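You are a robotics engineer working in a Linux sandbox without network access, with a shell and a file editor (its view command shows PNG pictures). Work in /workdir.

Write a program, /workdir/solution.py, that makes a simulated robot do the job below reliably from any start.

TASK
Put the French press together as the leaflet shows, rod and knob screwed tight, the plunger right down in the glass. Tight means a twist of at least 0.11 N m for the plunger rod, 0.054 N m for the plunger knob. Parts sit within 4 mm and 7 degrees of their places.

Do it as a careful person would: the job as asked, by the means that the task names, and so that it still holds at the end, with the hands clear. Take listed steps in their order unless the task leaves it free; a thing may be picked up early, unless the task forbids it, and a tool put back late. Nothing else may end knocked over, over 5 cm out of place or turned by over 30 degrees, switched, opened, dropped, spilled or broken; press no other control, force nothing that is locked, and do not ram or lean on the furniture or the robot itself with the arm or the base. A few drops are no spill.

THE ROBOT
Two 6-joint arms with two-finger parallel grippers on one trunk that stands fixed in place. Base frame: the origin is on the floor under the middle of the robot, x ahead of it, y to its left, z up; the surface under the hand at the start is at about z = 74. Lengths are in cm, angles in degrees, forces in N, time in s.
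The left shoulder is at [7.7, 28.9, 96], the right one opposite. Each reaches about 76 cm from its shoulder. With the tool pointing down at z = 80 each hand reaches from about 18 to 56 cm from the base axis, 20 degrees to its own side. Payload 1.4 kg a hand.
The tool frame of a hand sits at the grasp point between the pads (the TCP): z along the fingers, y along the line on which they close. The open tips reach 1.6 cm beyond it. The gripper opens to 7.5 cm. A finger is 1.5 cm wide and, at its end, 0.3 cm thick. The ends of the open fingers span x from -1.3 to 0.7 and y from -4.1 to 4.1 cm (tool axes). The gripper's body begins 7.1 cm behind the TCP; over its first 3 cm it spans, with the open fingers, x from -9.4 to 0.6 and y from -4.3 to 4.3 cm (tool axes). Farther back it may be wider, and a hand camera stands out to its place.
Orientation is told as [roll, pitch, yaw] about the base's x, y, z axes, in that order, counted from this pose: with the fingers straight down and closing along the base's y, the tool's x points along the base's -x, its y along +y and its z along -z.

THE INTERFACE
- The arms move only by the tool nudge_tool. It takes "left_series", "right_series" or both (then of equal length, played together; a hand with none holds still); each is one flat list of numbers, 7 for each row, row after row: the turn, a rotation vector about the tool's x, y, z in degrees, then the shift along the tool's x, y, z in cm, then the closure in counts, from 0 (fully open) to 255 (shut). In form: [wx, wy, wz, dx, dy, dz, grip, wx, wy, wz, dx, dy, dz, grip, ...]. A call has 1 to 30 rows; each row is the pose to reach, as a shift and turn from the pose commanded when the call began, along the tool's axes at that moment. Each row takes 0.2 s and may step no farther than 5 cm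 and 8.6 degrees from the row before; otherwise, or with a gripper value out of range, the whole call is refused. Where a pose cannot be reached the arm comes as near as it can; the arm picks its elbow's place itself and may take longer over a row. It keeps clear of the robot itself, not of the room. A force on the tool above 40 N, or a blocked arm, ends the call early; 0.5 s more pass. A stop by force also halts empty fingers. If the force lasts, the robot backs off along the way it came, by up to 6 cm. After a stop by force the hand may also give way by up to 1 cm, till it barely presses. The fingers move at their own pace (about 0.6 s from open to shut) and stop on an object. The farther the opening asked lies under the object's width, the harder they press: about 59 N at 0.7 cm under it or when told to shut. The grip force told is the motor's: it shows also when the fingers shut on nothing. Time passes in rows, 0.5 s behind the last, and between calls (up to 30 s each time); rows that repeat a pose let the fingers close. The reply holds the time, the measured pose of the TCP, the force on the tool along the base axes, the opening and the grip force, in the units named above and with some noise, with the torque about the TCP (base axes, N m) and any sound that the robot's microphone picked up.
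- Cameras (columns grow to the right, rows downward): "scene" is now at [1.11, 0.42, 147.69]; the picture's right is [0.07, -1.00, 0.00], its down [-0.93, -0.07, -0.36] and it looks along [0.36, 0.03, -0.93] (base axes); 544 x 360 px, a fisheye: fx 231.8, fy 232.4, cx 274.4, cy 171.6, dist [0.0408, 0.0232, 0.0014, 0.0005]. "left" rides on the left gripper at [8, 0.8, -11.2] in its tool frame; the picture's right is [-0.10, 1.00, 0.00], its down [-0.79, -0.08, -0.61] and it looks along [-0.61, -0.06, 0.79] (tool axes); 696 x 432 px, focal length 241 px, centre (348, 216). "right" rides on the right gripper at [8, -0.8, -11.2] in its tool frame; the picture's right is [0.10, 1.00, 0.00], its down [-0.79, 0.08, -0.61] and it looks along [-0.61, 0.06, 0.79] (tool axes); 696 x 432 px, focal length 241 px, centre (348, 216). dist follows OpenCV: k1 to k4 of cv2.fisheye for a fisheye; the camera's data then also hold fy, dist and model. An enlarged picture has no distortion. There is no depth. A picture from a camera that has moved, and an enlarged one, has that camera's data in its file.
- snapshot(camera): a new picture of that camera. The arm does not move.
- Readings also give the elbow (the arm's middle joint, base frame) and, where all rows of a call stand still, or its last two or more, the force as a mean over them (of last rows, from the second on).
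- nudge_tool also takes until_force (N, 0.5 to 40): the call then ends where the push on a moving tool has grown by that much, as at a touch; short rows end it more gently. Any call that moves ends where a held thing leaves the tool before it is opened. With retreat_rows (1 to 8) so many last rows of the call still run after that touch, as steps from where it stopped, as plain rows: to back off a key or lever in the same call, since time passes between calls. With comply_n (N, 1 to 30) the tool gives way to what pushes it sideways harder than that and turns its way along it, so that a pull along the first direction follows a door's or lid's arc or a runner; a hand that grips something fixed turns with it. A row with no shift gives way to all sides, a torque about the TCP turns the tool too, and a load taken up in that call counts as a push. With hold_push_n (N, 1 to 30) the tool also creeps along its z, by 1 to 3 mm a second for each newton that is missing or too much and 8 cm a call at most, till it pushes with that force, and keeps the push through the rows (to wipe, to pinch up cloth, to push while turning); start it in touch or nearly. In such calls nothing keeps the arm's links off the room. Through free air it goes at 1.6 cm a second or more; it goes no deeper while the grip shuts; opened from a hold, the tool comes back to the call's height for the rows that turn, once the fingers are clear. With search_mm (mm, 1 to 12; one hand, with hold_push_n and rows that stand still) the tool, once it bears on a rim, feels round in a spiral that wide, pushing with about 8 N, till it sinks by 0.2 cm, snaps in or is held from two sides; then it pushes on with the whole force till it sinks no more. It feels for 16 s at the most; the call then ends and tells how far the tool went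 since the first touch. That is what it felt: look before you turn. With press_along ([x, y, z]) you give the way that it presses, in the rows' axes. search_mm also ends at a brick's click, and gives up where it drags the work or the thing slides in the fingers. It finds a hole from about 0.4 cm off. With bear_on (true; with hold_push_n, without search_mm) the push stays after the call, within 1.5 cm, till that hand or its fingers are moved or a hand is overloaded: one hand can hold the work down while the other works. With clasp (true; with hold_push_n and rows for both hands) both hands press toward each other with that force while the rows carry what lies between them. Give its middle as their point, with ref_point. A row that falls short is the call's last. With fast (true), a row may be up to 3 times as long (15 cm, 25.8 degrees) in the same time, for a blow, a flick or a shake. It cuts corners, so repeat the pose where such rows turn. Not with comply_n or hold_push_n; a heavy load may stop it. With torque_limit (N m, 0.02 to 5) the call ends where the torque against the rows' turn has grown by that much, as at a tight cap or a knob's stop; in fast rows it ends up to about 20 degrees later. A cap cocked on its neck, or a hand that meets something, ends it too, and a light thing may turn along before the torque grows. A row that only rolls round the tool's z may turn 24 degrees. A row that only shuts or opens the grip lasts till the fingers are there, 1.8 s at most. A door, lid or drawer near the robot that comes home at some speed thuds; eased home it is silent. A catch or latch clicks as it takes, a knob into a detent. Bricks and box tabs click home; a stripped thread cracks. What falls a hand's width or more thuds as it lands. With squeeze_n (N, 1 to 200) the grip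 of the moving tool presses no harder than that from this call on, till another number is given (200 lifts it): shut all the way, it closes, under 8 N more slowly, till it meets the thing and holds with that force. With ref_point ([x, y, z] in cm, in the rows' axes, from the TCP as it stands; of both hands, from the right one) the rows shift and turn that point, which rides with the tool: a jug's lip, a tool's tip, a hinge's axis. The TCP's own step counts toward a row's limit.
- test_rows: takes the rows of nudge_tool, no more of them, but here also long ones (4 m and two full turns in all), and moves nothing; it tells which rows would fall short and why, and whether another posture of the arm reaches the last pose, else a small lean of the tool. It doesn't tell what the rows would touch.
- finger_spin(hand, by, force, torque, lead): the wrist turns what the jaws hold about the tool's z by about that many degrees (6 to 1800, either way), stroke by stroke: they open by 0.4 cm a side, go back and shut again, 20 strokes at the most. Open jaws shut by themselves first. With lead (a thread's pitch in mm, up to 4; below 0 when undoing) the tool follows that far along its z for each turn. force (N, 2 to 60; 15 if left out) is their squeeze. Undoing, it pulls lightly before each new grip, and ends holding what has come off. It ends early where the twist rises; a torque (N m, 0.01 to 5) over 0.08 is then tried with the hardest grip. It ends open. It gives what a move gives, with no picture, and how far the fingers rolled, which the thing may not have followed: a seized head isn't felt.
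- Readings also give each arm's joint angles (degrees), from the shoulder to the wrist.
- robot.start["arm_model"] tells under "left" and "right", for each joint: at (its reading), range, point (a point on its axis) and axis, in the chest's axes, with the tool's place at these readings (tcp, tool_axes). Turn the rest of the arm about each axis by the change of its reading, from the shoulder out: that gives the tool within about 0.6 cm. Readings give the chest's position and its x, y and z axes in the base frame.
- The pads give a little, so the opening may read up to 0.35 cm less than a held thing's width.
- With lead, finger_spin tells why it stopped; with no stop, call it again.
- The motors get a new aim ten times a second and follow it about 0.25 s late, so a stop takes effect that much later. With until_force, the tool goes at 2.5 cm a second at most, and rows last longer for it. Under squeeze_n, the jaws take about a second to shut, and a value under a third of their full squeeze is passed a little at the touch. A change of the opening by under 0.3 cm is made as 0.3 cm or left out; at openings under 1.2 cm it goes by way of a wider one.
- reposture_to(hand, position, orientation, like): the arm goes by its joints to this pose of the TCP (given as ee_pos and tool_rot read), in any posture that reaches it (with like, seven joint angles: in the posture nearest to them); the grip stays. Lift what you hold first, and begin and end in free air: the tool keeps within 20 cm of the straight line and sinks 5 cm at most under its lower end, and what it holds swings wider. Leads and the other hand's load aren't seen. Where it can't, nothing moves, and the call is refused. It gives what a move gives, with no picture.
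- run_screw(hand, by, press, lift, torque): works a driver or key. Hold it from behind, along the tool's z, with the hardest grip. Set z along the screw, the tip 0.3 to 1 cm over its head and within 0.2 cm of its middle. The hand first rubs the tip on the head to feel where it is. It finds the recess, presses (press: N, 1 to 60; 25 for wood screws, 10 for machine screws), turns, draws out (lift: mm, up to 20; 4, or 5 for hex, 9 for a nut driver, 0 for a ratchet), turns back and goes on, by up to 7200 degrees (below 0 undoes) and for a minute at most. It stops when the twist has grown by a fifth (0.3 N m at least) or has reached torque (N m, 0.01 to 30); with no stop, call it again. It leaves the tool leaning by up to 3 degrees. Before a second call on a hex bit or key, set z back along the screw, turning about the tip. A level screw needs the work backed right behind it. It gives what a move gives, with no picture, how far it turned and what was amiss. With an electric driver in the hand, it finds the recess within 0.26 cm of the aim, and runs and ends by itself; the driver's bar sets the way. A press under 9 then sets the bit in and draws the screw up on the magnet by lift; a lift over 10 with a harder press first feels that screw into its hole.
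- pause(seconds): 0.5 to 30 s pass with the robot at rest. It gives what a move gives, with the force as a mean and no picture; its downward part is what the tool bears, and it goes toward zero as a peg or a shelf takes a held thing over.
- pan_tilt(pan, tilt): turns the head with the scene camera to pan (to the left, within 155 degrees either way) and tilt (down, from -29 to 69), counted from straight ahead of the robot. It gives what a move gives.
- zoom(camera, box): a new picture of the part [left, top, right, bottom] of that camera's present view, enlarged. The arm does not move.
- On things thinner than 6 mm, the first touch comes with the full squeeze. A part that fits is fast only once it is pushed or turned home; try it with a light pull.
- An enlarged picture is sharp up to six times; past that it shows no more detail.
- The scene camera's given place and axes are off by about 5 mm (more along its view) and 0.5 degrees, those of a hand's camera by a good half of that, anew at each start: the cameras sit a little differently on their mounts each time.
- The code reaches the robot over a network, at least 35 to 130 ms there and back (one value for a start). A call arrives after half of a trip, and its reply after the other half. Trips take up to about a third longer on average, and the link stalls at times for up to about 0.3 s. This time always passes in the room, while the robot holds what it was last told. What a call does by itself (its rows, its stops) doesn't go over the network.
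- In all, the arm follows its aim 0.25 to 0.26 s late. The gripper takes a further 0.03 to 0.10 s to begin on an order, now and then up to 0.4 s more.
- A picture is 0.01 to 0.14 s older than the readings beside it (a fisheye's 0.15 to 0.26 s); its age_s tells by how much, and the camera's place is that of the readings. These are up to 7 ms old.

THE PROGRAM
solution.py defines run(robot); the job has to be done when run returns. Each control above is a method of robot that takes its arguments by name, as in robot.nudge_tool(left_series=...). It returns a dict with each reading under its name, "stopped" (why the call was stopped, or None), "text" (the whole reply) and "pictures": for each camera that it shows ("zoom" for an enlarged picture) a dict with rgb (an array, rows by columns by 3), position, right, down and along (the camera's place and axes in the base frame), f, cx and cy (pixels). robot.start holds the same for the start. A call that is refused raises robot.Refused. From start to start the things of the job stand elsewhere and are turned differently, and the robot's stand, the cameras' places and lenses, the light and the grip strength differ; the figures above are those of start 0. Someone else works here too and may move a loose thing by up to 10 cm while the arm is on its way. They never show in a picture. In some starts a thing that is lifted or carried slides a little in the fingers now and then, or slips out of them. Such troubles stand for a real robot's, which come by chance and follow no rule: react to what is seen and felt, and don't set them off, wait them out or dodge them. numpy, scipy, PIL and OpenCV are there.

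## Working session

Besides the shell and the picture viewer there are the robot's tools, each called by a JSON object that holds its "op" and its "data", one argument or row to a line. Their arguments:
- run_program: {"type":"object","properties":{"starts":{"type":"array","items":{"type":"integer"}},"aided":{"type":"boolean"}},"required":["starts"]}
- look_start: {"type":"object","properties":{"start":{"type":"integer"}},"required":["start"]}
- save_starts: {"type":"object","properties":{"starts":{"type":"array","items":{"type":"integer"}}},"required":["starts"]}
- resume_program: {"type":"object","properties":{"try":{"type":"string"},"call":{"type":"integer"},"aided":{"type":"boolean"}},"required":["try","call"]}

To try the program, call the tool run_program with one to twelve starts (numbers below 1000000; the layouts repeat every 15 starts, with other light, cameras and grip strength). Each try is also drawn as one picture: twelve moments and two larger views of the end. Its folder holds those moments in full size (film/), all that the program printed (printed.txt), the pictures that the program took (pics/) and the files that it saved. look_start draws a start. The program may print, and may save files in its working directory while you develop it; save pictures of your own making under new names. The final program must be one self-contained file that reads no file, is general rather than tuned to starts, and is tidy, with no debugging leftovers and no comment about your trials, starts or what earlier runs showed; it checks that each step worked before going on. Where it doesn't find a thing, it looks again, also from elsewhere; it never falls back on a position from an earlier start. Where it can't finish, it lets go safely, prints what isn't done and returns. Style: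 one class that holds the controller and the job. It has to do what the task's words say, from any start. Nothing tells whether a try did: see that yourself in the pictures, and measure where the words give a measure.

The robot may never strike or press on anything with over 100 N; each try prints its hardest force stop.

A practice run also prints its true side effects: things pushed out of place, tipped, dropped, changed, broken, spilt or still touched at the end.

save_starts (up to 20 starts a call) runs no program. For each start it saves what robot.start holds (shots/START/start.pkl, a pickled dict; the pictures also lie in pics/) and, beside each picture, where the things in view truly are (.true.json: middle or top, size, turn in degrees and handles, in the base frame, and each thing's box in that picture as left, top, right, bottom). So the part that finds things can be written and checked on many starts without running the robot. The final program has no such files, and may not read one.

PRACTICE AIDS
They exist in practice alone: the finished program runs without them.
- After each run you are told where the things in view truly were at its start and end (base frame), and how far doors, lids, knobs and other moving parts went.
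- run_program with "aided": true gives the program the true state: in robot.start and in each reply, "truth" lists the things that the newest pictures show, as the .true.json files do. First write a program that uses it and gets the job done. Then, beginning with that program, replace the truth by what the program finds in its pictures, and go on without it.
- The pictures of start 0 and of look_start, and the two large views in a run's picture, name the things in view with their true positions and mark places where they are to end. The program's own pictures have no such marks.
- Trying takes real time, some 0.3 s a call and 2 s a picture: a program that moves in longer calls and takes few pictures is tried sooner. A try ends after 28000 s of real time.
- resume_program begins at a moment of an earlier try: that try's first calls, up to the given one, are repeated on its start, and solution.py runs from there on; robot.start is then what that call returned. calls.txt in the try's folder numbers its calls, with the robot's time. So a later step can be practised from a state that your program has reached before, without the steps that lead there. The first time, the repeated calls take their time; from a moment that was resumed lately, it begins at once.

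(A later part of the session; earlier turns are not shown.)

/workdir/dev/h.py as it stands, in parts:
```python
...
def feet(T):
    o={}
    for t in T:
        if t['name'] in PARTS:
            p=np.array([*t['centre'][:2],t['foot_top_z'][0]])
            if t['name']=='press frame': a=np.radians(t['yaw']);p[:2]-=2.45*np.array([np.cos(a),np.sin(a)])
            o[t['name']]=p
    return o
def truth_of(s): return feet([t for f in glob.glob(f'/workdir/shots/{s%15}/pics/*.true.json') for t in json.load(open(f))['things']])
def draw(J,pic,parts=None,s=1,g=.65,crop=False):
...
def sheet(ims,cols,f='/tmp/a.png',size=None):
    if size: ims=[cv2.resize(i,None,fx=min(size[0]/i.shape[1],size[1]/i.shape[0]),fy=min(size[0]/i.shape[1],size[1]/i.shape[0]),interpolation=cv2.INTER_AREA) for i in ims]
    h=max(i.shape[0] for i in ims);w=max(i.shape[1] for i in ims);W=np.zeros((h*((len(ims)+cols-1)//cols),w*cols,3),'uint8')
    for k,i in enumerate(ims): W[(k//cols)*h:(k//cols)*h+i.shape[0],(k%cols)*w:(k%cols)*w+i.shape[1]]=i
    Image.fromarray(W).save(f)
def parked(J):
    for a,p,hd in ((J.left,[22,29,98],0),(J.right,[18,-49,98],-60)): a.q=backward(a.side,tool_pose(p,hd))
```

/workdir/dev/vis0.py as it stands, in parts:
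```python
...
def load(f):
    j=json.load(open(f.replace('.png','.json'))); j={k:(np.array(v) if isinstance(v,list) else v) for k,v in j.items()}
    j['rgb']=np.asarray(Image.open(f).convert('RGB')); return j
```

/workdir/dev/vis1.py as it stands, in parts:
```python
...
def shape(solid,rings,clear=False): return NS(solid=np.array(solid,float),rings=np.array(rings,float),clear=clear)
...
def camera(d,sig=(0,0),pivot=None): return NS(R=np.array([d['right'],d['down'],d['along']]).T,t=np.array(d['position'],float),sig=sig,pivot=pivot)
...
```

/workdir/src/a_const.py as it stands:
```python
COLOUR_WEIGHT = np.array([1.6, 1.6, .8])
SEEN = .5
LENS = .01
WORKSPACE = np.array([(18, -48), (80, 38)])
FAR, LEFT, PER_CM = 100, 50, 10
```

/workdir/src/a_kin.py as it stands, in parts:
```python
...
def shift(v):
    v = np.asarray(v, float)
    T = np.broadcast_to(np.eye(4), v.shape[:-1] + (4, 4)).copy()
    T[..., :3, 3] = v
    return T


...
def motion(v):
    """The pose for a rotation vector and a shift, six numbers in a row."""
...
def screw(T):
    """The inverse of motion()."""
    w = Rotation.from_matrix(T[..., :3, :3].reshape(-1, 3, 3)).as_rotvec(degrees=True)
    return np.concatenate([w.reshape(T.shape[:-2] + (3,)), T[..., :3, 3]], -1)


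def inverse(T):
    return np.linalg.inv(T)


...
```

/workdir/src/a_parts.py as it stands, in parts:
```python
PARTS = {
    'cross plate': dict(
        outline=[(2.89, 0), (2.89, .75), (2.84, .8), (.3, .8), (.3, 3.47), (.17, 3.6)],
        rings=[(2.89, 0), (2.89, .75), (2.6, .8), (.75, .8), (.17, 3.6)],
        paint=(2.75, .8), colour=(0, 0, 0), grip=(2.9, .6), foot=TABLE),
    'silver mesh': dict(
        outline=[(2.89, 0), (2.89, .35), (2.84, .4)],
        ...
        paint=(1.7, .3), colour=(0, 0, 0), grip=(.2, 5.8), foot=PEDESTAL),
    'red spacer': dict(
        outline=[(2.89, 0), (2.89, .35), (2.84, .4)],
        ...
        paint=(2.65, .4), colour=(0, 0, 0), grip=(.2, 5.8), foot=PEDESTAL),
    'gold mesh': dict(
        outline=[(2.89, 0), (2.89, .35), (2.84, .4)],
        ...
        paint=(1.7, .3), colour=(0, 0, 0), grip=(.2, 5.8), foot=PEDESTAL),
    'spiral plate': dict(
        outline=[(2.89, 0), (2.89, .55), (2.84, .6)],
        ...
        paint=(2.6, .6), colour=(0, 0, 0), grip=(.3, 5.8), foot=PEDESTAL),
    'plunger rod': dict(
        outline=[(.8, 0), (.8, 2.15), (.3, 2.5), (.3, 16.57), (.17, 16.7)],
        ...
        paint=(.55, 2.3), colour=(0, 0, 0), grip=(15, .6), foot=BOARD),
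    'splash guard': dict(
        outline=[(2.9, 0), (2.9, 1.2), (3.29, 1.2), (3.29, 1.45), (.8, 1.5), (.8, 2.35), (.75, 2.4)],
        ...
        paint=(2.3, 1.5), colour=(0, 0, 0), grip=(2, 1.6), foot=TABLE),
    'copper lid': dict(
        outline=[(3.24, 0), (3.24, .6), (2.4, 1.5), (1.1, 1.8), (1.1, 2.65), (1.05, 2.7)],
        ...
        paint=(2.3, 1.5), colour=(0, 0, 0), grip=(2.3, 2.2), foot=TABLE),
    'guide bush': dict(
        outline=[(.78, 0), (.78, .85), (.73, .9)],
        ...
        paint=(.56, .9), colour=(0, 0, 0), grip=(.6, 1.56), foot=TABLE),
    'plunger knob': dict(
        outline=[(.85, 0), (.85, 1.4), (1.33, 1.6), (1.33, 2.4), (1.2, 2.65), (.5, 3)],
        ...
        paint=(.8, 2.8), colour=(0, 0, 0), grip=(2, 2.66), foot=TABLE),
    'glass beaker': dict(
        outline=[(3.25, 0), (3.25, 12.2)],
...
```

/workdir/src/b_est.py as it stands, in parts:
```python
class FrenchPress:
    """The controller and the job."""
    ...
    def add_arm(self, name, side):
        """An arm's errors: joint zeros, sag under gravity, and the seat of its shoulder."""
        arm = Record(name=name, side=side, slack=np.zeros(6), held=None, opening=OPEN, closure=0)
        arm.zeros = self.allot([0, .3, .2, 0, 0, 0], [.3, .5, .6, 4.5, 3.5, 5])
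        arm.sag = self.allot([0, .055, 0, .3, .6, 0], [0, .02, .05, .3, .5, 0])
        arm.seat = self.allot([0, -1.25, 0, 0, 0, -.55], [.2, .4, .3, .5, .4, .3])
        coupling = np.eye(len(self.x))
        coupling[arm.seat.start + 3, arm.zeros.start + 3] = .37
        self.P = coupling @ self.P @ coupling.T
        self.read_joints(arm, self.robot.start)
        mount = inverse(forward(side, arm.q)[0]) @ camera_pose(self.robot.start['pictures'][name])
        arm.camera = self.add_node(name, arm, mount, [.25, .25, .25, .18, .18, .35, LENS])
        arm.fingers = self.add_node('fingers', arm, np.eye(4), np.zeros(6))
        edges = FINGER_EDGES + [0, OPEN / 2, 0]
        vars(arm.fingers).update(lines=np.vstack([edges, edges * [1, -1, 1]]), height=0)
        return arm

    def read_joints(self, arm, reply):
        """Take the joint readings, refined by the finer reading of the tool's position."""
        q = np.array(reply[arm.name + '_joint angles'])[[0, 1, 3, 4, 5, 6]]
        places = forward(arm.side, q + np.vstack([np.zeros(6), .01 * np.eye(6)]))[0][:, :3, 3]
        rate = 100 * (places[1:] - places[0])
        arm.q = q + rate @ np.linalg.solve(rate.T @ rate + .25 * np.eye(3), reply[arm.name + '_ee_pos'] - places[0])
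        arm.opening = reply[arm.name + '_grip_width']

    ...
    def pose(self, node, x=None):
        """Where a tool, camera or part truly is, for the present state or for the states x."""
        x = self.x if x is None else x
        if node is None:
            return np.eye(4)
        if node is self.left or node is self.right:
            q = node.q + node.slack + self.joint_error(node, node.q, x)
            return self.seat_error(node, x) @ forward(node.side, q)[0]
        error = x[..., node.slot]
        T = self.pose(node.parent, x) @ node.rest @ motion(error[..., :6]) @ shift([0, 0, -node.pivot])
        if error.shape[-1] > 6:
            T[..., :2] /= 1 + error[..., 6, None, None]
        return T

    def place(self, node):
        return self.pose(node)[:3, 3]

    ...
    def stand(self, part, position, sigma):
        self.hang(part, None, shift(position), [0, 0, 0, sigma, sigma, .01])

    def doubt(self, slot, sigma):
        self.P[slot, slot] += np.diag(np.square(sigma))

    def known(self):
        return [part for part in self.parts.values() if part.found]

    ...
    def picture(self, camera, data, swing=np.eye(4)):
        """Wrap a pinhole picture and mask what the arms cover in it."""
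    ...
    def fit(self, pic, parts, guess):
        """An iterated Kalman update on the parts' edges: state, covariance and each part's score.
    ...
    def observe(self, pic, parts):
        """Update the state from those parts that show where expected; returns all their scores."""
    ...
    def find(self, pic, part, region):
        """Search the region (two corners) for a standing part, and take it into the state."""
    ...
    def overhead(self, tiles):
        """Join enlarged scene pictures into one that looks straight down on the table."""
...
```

View /tmp/a.png

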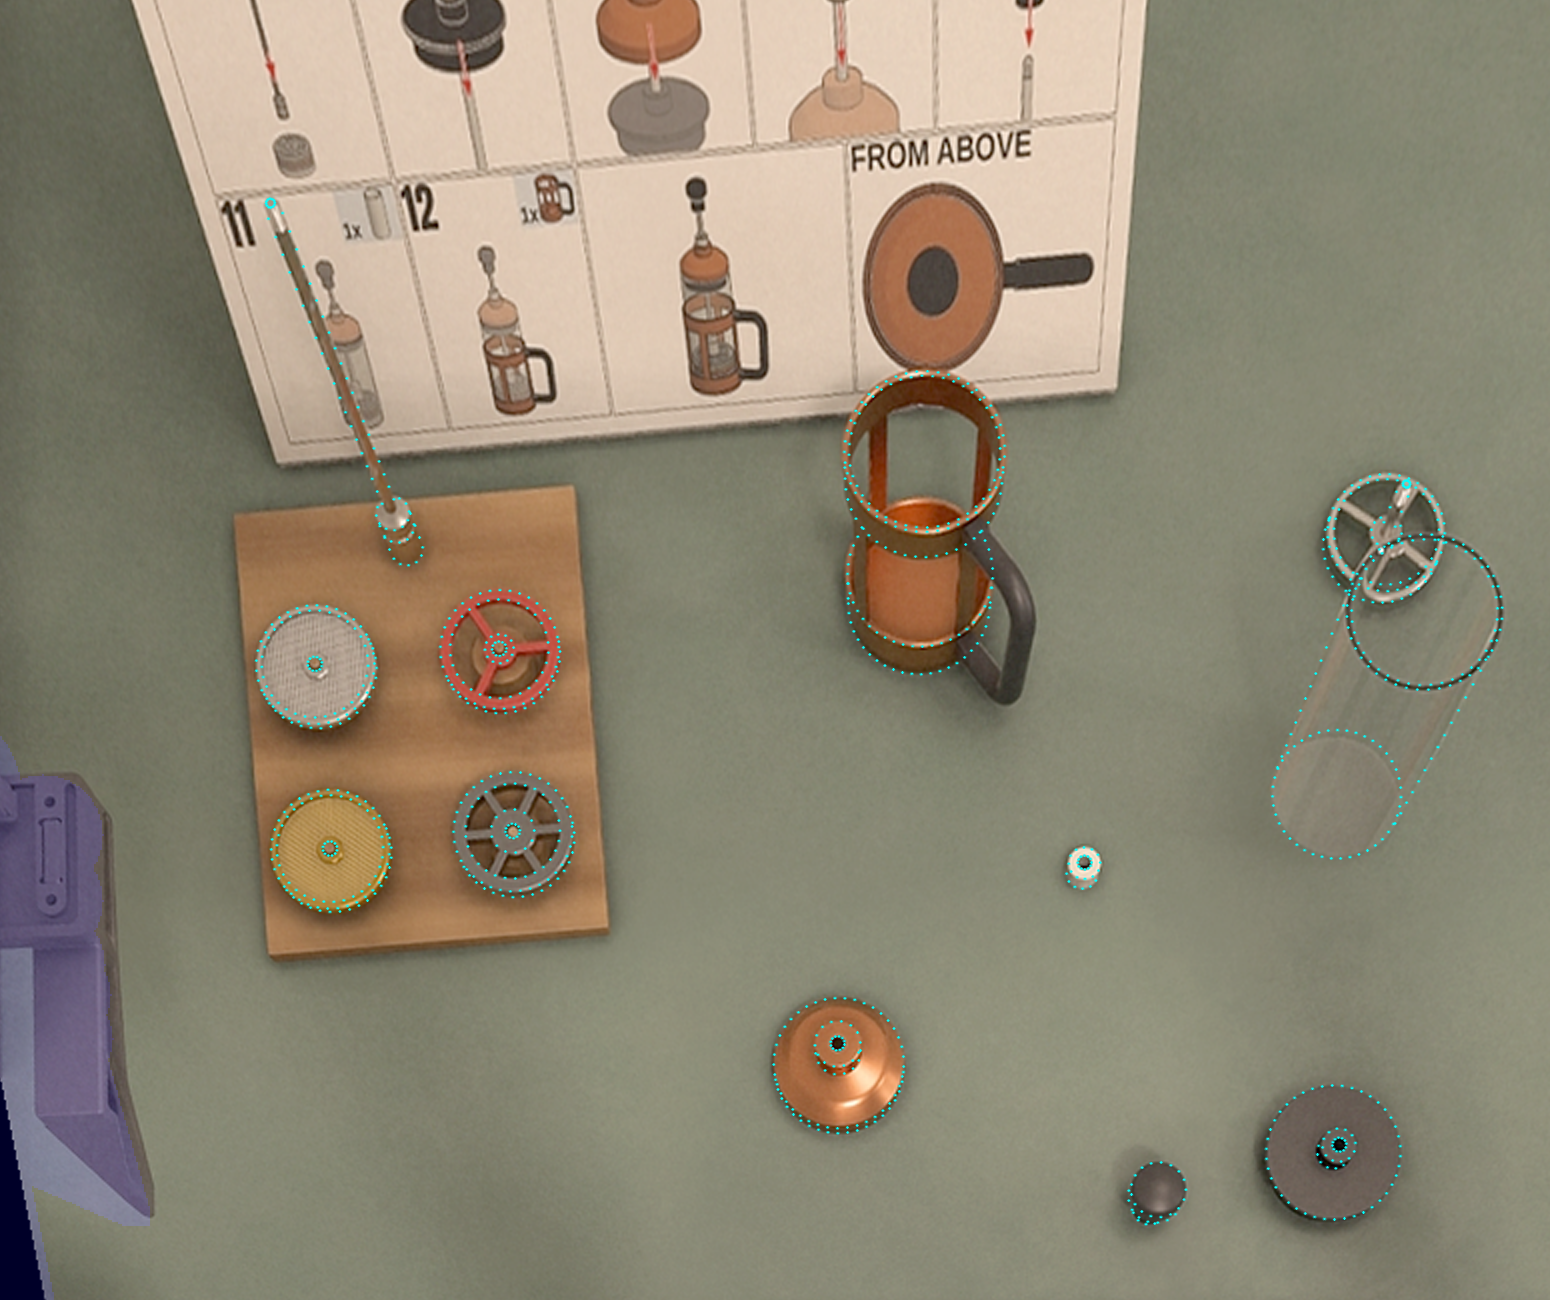

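```bash
cd /workdir/src; python3 - <<'EOF'
import re
s=open('a_parts.py').read()
for c in ['.08, -.15, .27','.11, -.13, .38','1.11, -.23, -.25','.28, -.72, .14','.11, -.12, -.12','.14, -.18, .18','.11, -.1, -.56','.57, -.56, -.16','.08, -.13, .77','.11, -.1, -.65','.01, -.18, 0','.49, -.45, -.13']:
    s=s.replace('colour=(0, 0, 0)',f'colour=({c})',1)
open('a_parts.py','w').write(s)
EOF
cd ../dev; cat > u2.py <<'EOF'
exec(open('h.py').read())
ORDER=['press frame','red spacer','gold mesh','copper lid','splash guard','silver mesh','spiral plate','cross plate','glass beaker','plunger rod','guide bush','plunger knob']
for s in map(int,sys.argv[1:]):
    log=pickle.load(open(glob.glob(f'../runs/01[23]_start{s}/log.pkl')[0],'rb'));J=FrenchPress(Record(start=log['start']));parked(J)
    t=time.time();pic=J.overhead([t['pictures']['zoom'] for t in log['tiles'][:6]]);F=truth_of(s);o=''
    for n in ORDER:
        p=J.parts[n];ok=J.find(pic,p,WORKSPACE);o+=' %s %.2f/%.1f|%.2f/%.1f'%(n[:3],*p.log[0][1:],*max(p.log[1:],key=lambda l:l[1]-.4*l[2])[1:])
    E=np.array([J.place(p)-F[p.name] for p in J.known()]);print(s,len(E),'%.1fs'%(time.time()-t),E.mean(0),E.std(0),o)
    for h,qc,dq,r,d,T in log['hand']:
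        a=J.left if h=='left' else J.right;parked(J);J.read_joints(a,r);a.slack=-BACKLASH*np.sign(dq);t=time.time()
        J.doubt(a.zeros,[.04,.05,.05,.08,.08,.08]);T0=J.pose(a)
        f=J.observe(J.picture(a.camera,d),[a.fingers])['fingers']
        sc=J.observe(J.picture(a.camera,d),J.known())
        if s<2: print('  ',h,'%.2f'%f,np.array(list(sc.values())),screw(inverse(T0)@J.pose(a)),'%.1fs'%(time.time()-t))
    for a in J.arms: print('  Z',J.x[a.zeros],'seat',J.x[a.seat],'cam',J.x[a.camera.slot][:6],'%.3f'%J.x[a.camera.slot][6])
    E=np.array([J.place(p)-F[p.name] for p in J.known()]);print('  ',E.mean(0),E.std(0))
EOF
python3 u2.py 0 1 2 3 4 5 7
```

```text
0 12 3.9s [-0.79  0.23 -0.  ] [0.04 0.05 0.  ]  pre 0.80/0.1|0.37/0.1 red 0.78/0.1|0.75/1.6 gol 0.81/0.1|0.77/1.0 cop 0.84/0.1|0.44/0.1 spl 0.80/0.1|0.59/0.3 sil 0.77/0.1|0.51/0.1 spi 0.78/0.1|0.55/0.2 cro 0.85/0.1|0.47/0.1 gla 0.74/0.0|0.43/0.1 plu 0.77/0.1|0.48/0.1 gui 0.88/0.1|0.69/0.7 plu 0.74/0.1|0.41/0.3
   left 0.88 [0.71  nan 0.61 0.64 0.73  nan 0.66 0.81  nan 0.71  nan  nan] [ 0.68  4.66  7.61  0.39  1.21 -0.56] 0.4s
   left 0.89 [ nan 0.69  nan 0.68 0.73 0.7  0.73  nan  nan 0.69  nan  nan] [ 0.09  0.01  0.19  0.02 -0.03 -0.22] 0.1s
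   left 0.83 [0.73 0.73 0.6  0.66 0.72 0.74 0.7  0.84 0.7  0.75 0.59 0.69] [-0.05  0.29 -0.05  0.07 -0.06  0.  ] 0.1s
   left 0.91 [0.69 0.66 0.6  0.69 0.73 0.75 0.65 0.8  0.6  0.77  nan 0.67] [-0.1  -0.02  0.14 -0.03  0.07 -0.01] 0.1s
   right 0.91 [0.86 0.77  nan 0.74 0.83  nan 0.8  0.86 0.89 0.84  nan 0.79] [ 1.17  1.78  6.41  0.22 -0.21 -0.42] 0.4s
   right 0.82 [0.88  nan  nan  nan 0.8   nan  nan 0.84  nan 0.82 0.76 0.78] [ 0.12 -0.01 -0.08 -0.01 -0.01 -0.02] 0.1s
   right 0.90 [0.91 0.76 0.81 0.82 0.85 0.82 0.87 0.85 0.89 0.78 0.7  0.8 ] [-0.29  0.1   0.17  0.07  0.04 -0.15] 0.2s
   right 0.93 [0.84 0.76 0.73 0.74 0.84 0.81 0.87  nan 0.87 0.78 0.7  0.79] [ 0.09  0.04  0.01 -0.05 -0.03 -0.02] 0.2s
  Z [-0.1   0.25 -0.05  4.67 -2.16 -8.11] seat [-0.04 -1.08  0.12  1.64  0.12 -0.36] cam [-0.09  0.29  0.44 -0.19  0.23 -0.2 ] -0.002
  Z [ 0.05  0.31 -0.06  2.09  0.79  6.5 ] seat [ 0.19 -0.74  0.04  0.39 -0.15 -0.2 ] cam [-0.14 -0.13  0.24 -0.2   0.07  0.57] -0.002
   [-0.4   0.15 -0.  ] [0.07 0.06 0.  ]
1 12 3.7s [ 0.2  0.4 -0. ] [0.14 0.16 0.  ]  pre 0.79/0.2|0.33/0.1 red 0.83/0.0|0.79/1.7 gol 0.84/0.1|0.81/1.0 cop 0.84/0.0|0.44/0.1 spl 0.84/0.1|0.59/0.3 sil 0.81/0.1|0.81/0.7 spi 0.83/0.1|0.62/0.2 cro 0.88/0.1|0.51/0.2 gla 0.67/0.0|0.48/0.2 plu 0.73/0.0|0.45/0.4 gui 0.90/0.0|0.54/0.1 plu 0.64/0.1|0.48/0.1
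   left 0.88 [ nan 0.78 0.84 0.79 0.86  nan 0.85 0.87  nan 0.56 0.69 0.81] [-2.78  1.31  1.89 -0.25  1.08 -0.44] 0.5s
   left 0.91 [ nan 0.78 0.83 0.84 0.89 0.73  nan 0.88  nan  nan 0.63 0.83] [-0.28 -0.07 -0.34  0.07 -0.05 -0.06] 0.1s
   left 0.93 [0.87 0.77 0.77 0.77 0.87  nan 0.86 0.87 0.91 0.57 0.69 0.89] [ 0.07  0.11  0.03  0.06 -0.1  -0.02] 0.2s
   left 0.92 [0.87 0.81 0.84  nan  nan 0.78 0.87 0.87 0.88 0.55 0.72 0.84] [ 0.03  0.08  0.11  0.06 -0.04 -0.01] 0.2s
   right 0.88 [0.65 0.66 0.59 0.62 0.67 0.68 0.73 0.77  nan 0.46 0.41  nan] [-3.16 -5.9   1.13 -0.03  1.6  -0.66] 0.5s
   right 0.83 [0.69  nan 0.53  nan  nan  nan 0.7  0.76 0.72 0.39 0.54 0.51] [-0.02 -0.25  0.24 -0.12 -0.02 -0.03] 0.2s
   right 0.88 [0.63 0.62 0.61 0.66 0.69 0.6  0.74 0.79  nan 0.46 0.46 0.75] [-0.12  0.14  0.05  0.24  0.07 -0.  ] 0.3s
   right 0.90 [0.68 0.66 0.59 0.61 0.66 0.57  nan 0.75 0.74 0.51 0.51 0.7 ] [ 0.02 -0.16 -0.06 -0.11 -0.03 -0.05] 0.2s
  Z [ 0.32  0.5  -0.15  2.22  2.23 -1.15] seat [ 0.04 -1.09 -0.26  0.85  0.19 -0.2 ] cam [ 0.17 -0.21  0.02 -0.24  0.06  0.63] -0.000
  Z [ 0.17  0.53 -0.8  -6.09 -0.58  1.68] seat [-0.03 -1.16  0.17 -2.57 -0.34  0.07] cam [ 0.06 -0.26 -0.23  0.14  0.05  0.38] -0.004
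   [ 0.28  0.48 -0.  ] [0.18 0.17 0.  ]
2 12 4.0s [-0.69  0.12  0.  ] [0.05 0.03 0.  ]  pre 0.78/0.1|0.64/0.9 red 0.82/0.0|0.74/1.7 gol 0.80/0.1|0.77/1.0 cop 0.78/0.1|0.44/0.2 spl 0.82/0.1|0.61/0.2 sil 0.77/0.1|0.78/0.6 spi 0.82/0.1|0.63/0.3 cro 0.86/0.1|0.59/0.0 gla 0.74/0.1|0.36/0.2 plu 0.80/0.1|0.59/0.1 gui 0.89/0.1|0.51/0.1 plu 0.75/0.1|0.43/0.1
  Z [0.1  0.2  0.21 1.27 0.7  1.33] seat [-0.05 -1.17 -0.05  0.16  0.04 -0.28] cam [-0.03  0.12  0.12  0.09 -0.09  0.01] -0.001
  Z [ 0.09  0.51 -0.28 -1.09  0.96 -2.1 ] seat [ 0.21 -1.11  0.05 -0.9   0.06  0.1 ] cam [-0.09  0.18 -0.28  0.2  -0.08  0.32] -0.004
   [-0.34  0.07 -0.  ] [0.08 0.09 0.01]
3 12 3.9s [-0.89 -0.07 -0.  ] [0.17 0.1  0.  ]  pre 0.79/0.1|0.51/0.5 red 0.80/0.1|0.74/1.6 gol 0.79/0.1|0.76/0.9 cop 0.83/0.2|0.43/0.1 spl 0.81/0.2|0.58/0.3 sil 0.77/0.1|0.49/0.1 spi 0.82/0.1|0.68/0.4 cro 0.80/0.1|0.48/0.2 gla 0.69/0.1|0.31/0.1 plu 0.78/0.1|0.45/0.1 gui 0.90/0.1|0.49/0.3 plu 0.76/0.1|0.45/0.3
  Z [-0.    0.46  0.    2.86 -1.06  1.53] seat [-0.09 -1.16  0.01  0.83  0.19 -0.44] cam [-0.48  0.11 -0.05  0.11  0.3   0.02] -0.001
  Z [ 0.17  0.46 -0.2   0.    0.64 -3.32] seat [ 0.17 -0.9   0.16 -0.49 -0.17 -0.15] cam [-0.08 -0.17 -0.11 -0.05 -0.   -0.04] -0.005
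   [-0.52 -0.17 -0.  ] [0.08 0.08 0.  ]
4 12 3.8s [-1.25 -0.59 -0.  ] [0.12 0.1  0.  ]  pre 0.79/0.2|0.38/0.2 red 0.84/0.1|0.77/1.7 gol 0.84/0.1|0.80/1.0 cop 0.83/0.2|0.42/0.1 spl 0.84/0.1|0.62/0.3 sil 0.80/0.1|0.50/0.1 spi 0.84/0.1|0.67/0.2 cro 0.87/0.0|0.56/0.2 gla 0.72/0.1|0.32/0.1 plu 0.75/0.0|0.44/0.4 gui 0.91/0.1|0.64/0.3 plu 0.62/0.1|0.41/0.2
  Z [ 0.12  0.34 -0.07  4.15 -0.4   2.34] seat [-0.05 -1.2  -0.05  1.24 -0.23 -0.34] cam [-0.26  0.02 -0.22  0.25 -0.08 -0.32] -0.002
  Z [ 0.16  0.41 -0.2  -6.25  1.52 -2.54] seat [ 0.03 -1.35  0.13 -3.45 -0.1  -0.02] cam [ 0.08  0.13 -0.1  -0.09 -0.04 -0.46] 0.001
   [-0.46 -0.4  -0.  ] [0.09 0.13 0.  ]
5 12 4.0s [-0.8   0.57 -0.  ] [0.05 0.03 0.  ]  pre 0.83/0.1|0.45/0.4 red 0.80/0.1|0.74/1.6 gol 0.79/0.1|0.77/1.0 cop 0.84/0.1|0.39/0.1 spl 0.82/0.1|0.55/0.2 sil 0.77/0.1|0.67/0.6 spi 0.79/0.1|0.64/0.1 cro 0.83/0.1|0.46/0.1 gla 0.74/0.0|0.44/0.1 plu 0.78/0.1|0.47/0.2 gui 0.88/0.1|0.68/0.7 plu 0.76/0.1|0.39/0.3
  Z [-0.12  0.21 -0.08  0.66 -0.68 -1.24] seat [-0.09 -0.81  0.12 -0.23  0.32 -0.13] cam [ 0.28 -0.16 -0.01 -0.01  0.04 -0.1 ] -0.004
  Z [ 0.16  0.64 -0.17 -4.17  0.51  3.51] seat [-0.13 -1.58  0.12 -2.32  0.01 -0.05] cam [ 0.04 -0.22 -0.18  0.17 -0.19  0.34] -0.002
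   [-0.28  0.31 -0.  ] [0.07 0.08 0.01]
7 12 3.7s [-0.75 -0.04 -0.  ] [0.11 0.04 0.  ]  pre 0.80/0.1|0.36/0.1 red 0.83/0.0|0.77/1.6 gol 0.81/0.1|0.77/1.0 cop 0.84/0.1|0.44/0.1 spl 0.83/0.0|0.55/0.3 sil 0.78/0.0|0.54/0.1 spi 0.80/0.0|0.59/0.4 cro 0.84/0.0|0.54/0.2 gla 0.72/0.0|0.28/0.1 plu 0.72/0.0|0.41/0.3 gui 0.86/0.0|0.48/0.2 plu 0.74/0.0|0.43/0.1
  Z [-0.09  0.41 -0.41 -1.16 -2.91 -2.73] seat [-0.11 -0.99  0.14 -0.75  0.25 -0.03] cam [-0.03  0.22  0.12  0.06  0.38 -0.15] -0.001
  Z [ 0.14  0.39 -0.26 -0.43  1.69 -0.  ] seat [ 0.06 -1.11  0.1  -0.8  -0.01 -0.1 ] cam [-0.    0.14 -0.21  0.24  0.01  0.12] 0.002
   [-0.23 -0.33 -0.  ] [0.18 0.14 0.  ]
```

```bash
cd /workdir/dev; python3 - <<'EOF'
import re
s=open('../src/b_est.py').read()
s=s.replace(", LENS]","]").replace("""        error = x[..., node.slot]
        T = self.pose(node.parent, x) @ node.rest @ motion(error[..., :6]) @ shift([0, 0, -node.pivot])
        if error.shape[-1] > 6:
            T[..., :2] /= 1 + error[..., 6, None, None]
        return T
""","""        return self.pose(node.parent, x) @ node.rest @ motion(x[..., node.slot]) @ shift([0, 0, -node.pivot])
""")
open('../src/b_est.py','w').write(s)
s=open('../src/a_const.py').read().replace('LENS = .01\n','').replace('SEEN = .5','SEEN = .4');open('../src/a_const.py','w').write(s)
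EOF
cat > u3.py <<'EOF'
exec(open('h.py').read())
ims=[]
for s in (0,1,2,3,4,5,7):
    log=pickle.load(open(glob.glob(f'../runs/01[23]_start{s}/log.pkl')[0],'rb'));J=FrenchPress(Record(start=log['start']));parked(J);F=truth_of(s)
    for n,p in J.parts.items(): J.stand(p,F[n],.04)
    for i,(h,qc,dq,r,d,T) in enumerate(log['hand']):
        a=J.left if h=='left' else J.right;parked(J);J.read_joints(a,r);a.slack=-BACKLASH*np.sign(dq)
        J.doubt(a.zeros,[.04,.05,.05,.08,.08,.08])
        J.observe(J.picture(a.camera,d),[a.fingers]);pic=J.picture(a.camera,d);sc=J.observe(pic,J.known())
        if i%4==2:
            bad=[]
            for n,p in J.parts.items():
                x,P=J.x.copy(),J.P.copy();J.stand(p,F[n]+[-7,-6 if p.foot==TABLE else -12,0],.15);bad.append(J.fit(pic,[p],J.x)[2][0]);J.stand(p,F[n],.04);J.x,J.P=x,P
            print(s,h[0],'%.1f'%pic.cache[.8][1],np.array(list(sc.values())),np.array(bad))
            if s==1: ims.append(draw(J,pic,s=2)[:700])
sheet(ims,1)
EOF
python3 u3.py
```

```text
0 l 2.6 [0.73 0.72 0.6  0.66 0.71 0.74 0.7  0.83 0.7  0.74 0.6  0.69] [0.04 0.45 0.03 0.05 0.06 0.27  nan  nan  nan 0.04 0.07 0.09]
0 r 2.9 [0.91 0.76 0.81 0.82 0.85 0.83 0.87 0.84 0.89 0.78 0.68 0.81] [0.04 0.43 0.03 0.04 0.06 0.11  nan 0.23  nan 0.07  nan 0.07]
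1 l 2.7 [0.86 0.76 0.77 0.76 0.86  nan 0.86 0.86 0.91 0.82 0.7  0.87] [0.03 0.45 0.04 0.33 0.22 0.11  nan 0.03 0.03 0.51 0.17 0.38]
1 r 3.4 [0.63 0.62 0.6  0.67 0.68 0.62 0.73 0.78  nan 0.73 0.46 0.71] [0.05 0.23 0.06  nan 0.12 0.19 0.08 0.05 0.04 0.44 0.16 0.26]
2 l 2.8 [0.83 0.81 0.7   nan 0.78 0.79 0.86 0.87 0.88 0.81 0.69 0.73] [0.04 0.33 0.09 0.38 0.06 0.22 0.04  nan  nan  nan 0.03 0.06]
2 r 3.2 [0.72 0.67 0.6  0.6  0.67 0.75 0.74 0.67 0.77 0.74  nan 0.55] [0.04 0.27 0.05 0.3  0.07 0.08 0.06  nan 0.24 0.09 0.06 0.05]
3 l 3.6 [0.78 0.77 0.71  nan 0.76 0.81  nan 0.82 0.86  nan 0.7  0.75] [0.14 0.54 0.1  0.21 0.15 0.27  nan 0.09 0.08  nan 0.09 0.17]
3 r 3.2 [0.84 0.74 0.73 0.78 0.79 0.79 0.83 0.84 0.85 0.79 0.56 0.81] [ nan 0.41 0.05 0.17 0.12 0.1  0.13 0.04 0.05 0.37 0.14 0.16]
4 l 2.6 [0.74 0.77 0.64 0.68 0.72 0.69 0.8   nan 0.73 0.81 0.58 0.76] [0.09 0.33 0.02 0.34 0.03 0.16 0.07  nan  nan 0.03 0.03 0.05]
4 r 3.9 [0.76 0.68 0.7  0.7  0.75 0.74 0.78 0.83 0.81 0.81 0.51 0.8 ] [0.17 0.23 0.07 0.25 0.07 0.09 0.11 0.27 0.3  0.09 0.17 0.11]
5 l 2.6 [0.81 0.79 0.68  nan 0.75 0.79 0.77 0.84 0.83 0.8  0.68 0.74] [0.08 0.34 0.04 0.26 0.16 0.25 0.18  nan 0.07 0.1  0.03 0.13]
5 r 3.2 [0.86 0.73 0.71 0.75 0.79 0.81  nan 0.86 0.85 0.84 0.75 0.79] [0.08 0.27 0.04 0.22 0.14 0.06 0.34 0.03 0.14 0.08 0.03 0.15]
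7 l 3.4 [0.71 0.68  nan 0.61 0.67  nan 0.65 0.81 0.78 0.73  nan 0.65] [0.24 0.44 0.07 0.26 0.16 0.1  0.06  nan 0.07 0.05 0.2  0.16]
7 r 4.0 [0.81 0.73 0.72 0.75 0.76 0.67 0.74 0.84 0.78  nan 0.66 0.75] [0.29 0.43 0.05 0.45 0.08 0.12  nan 0.25 0.05 0.1  0.22 0.22]
```

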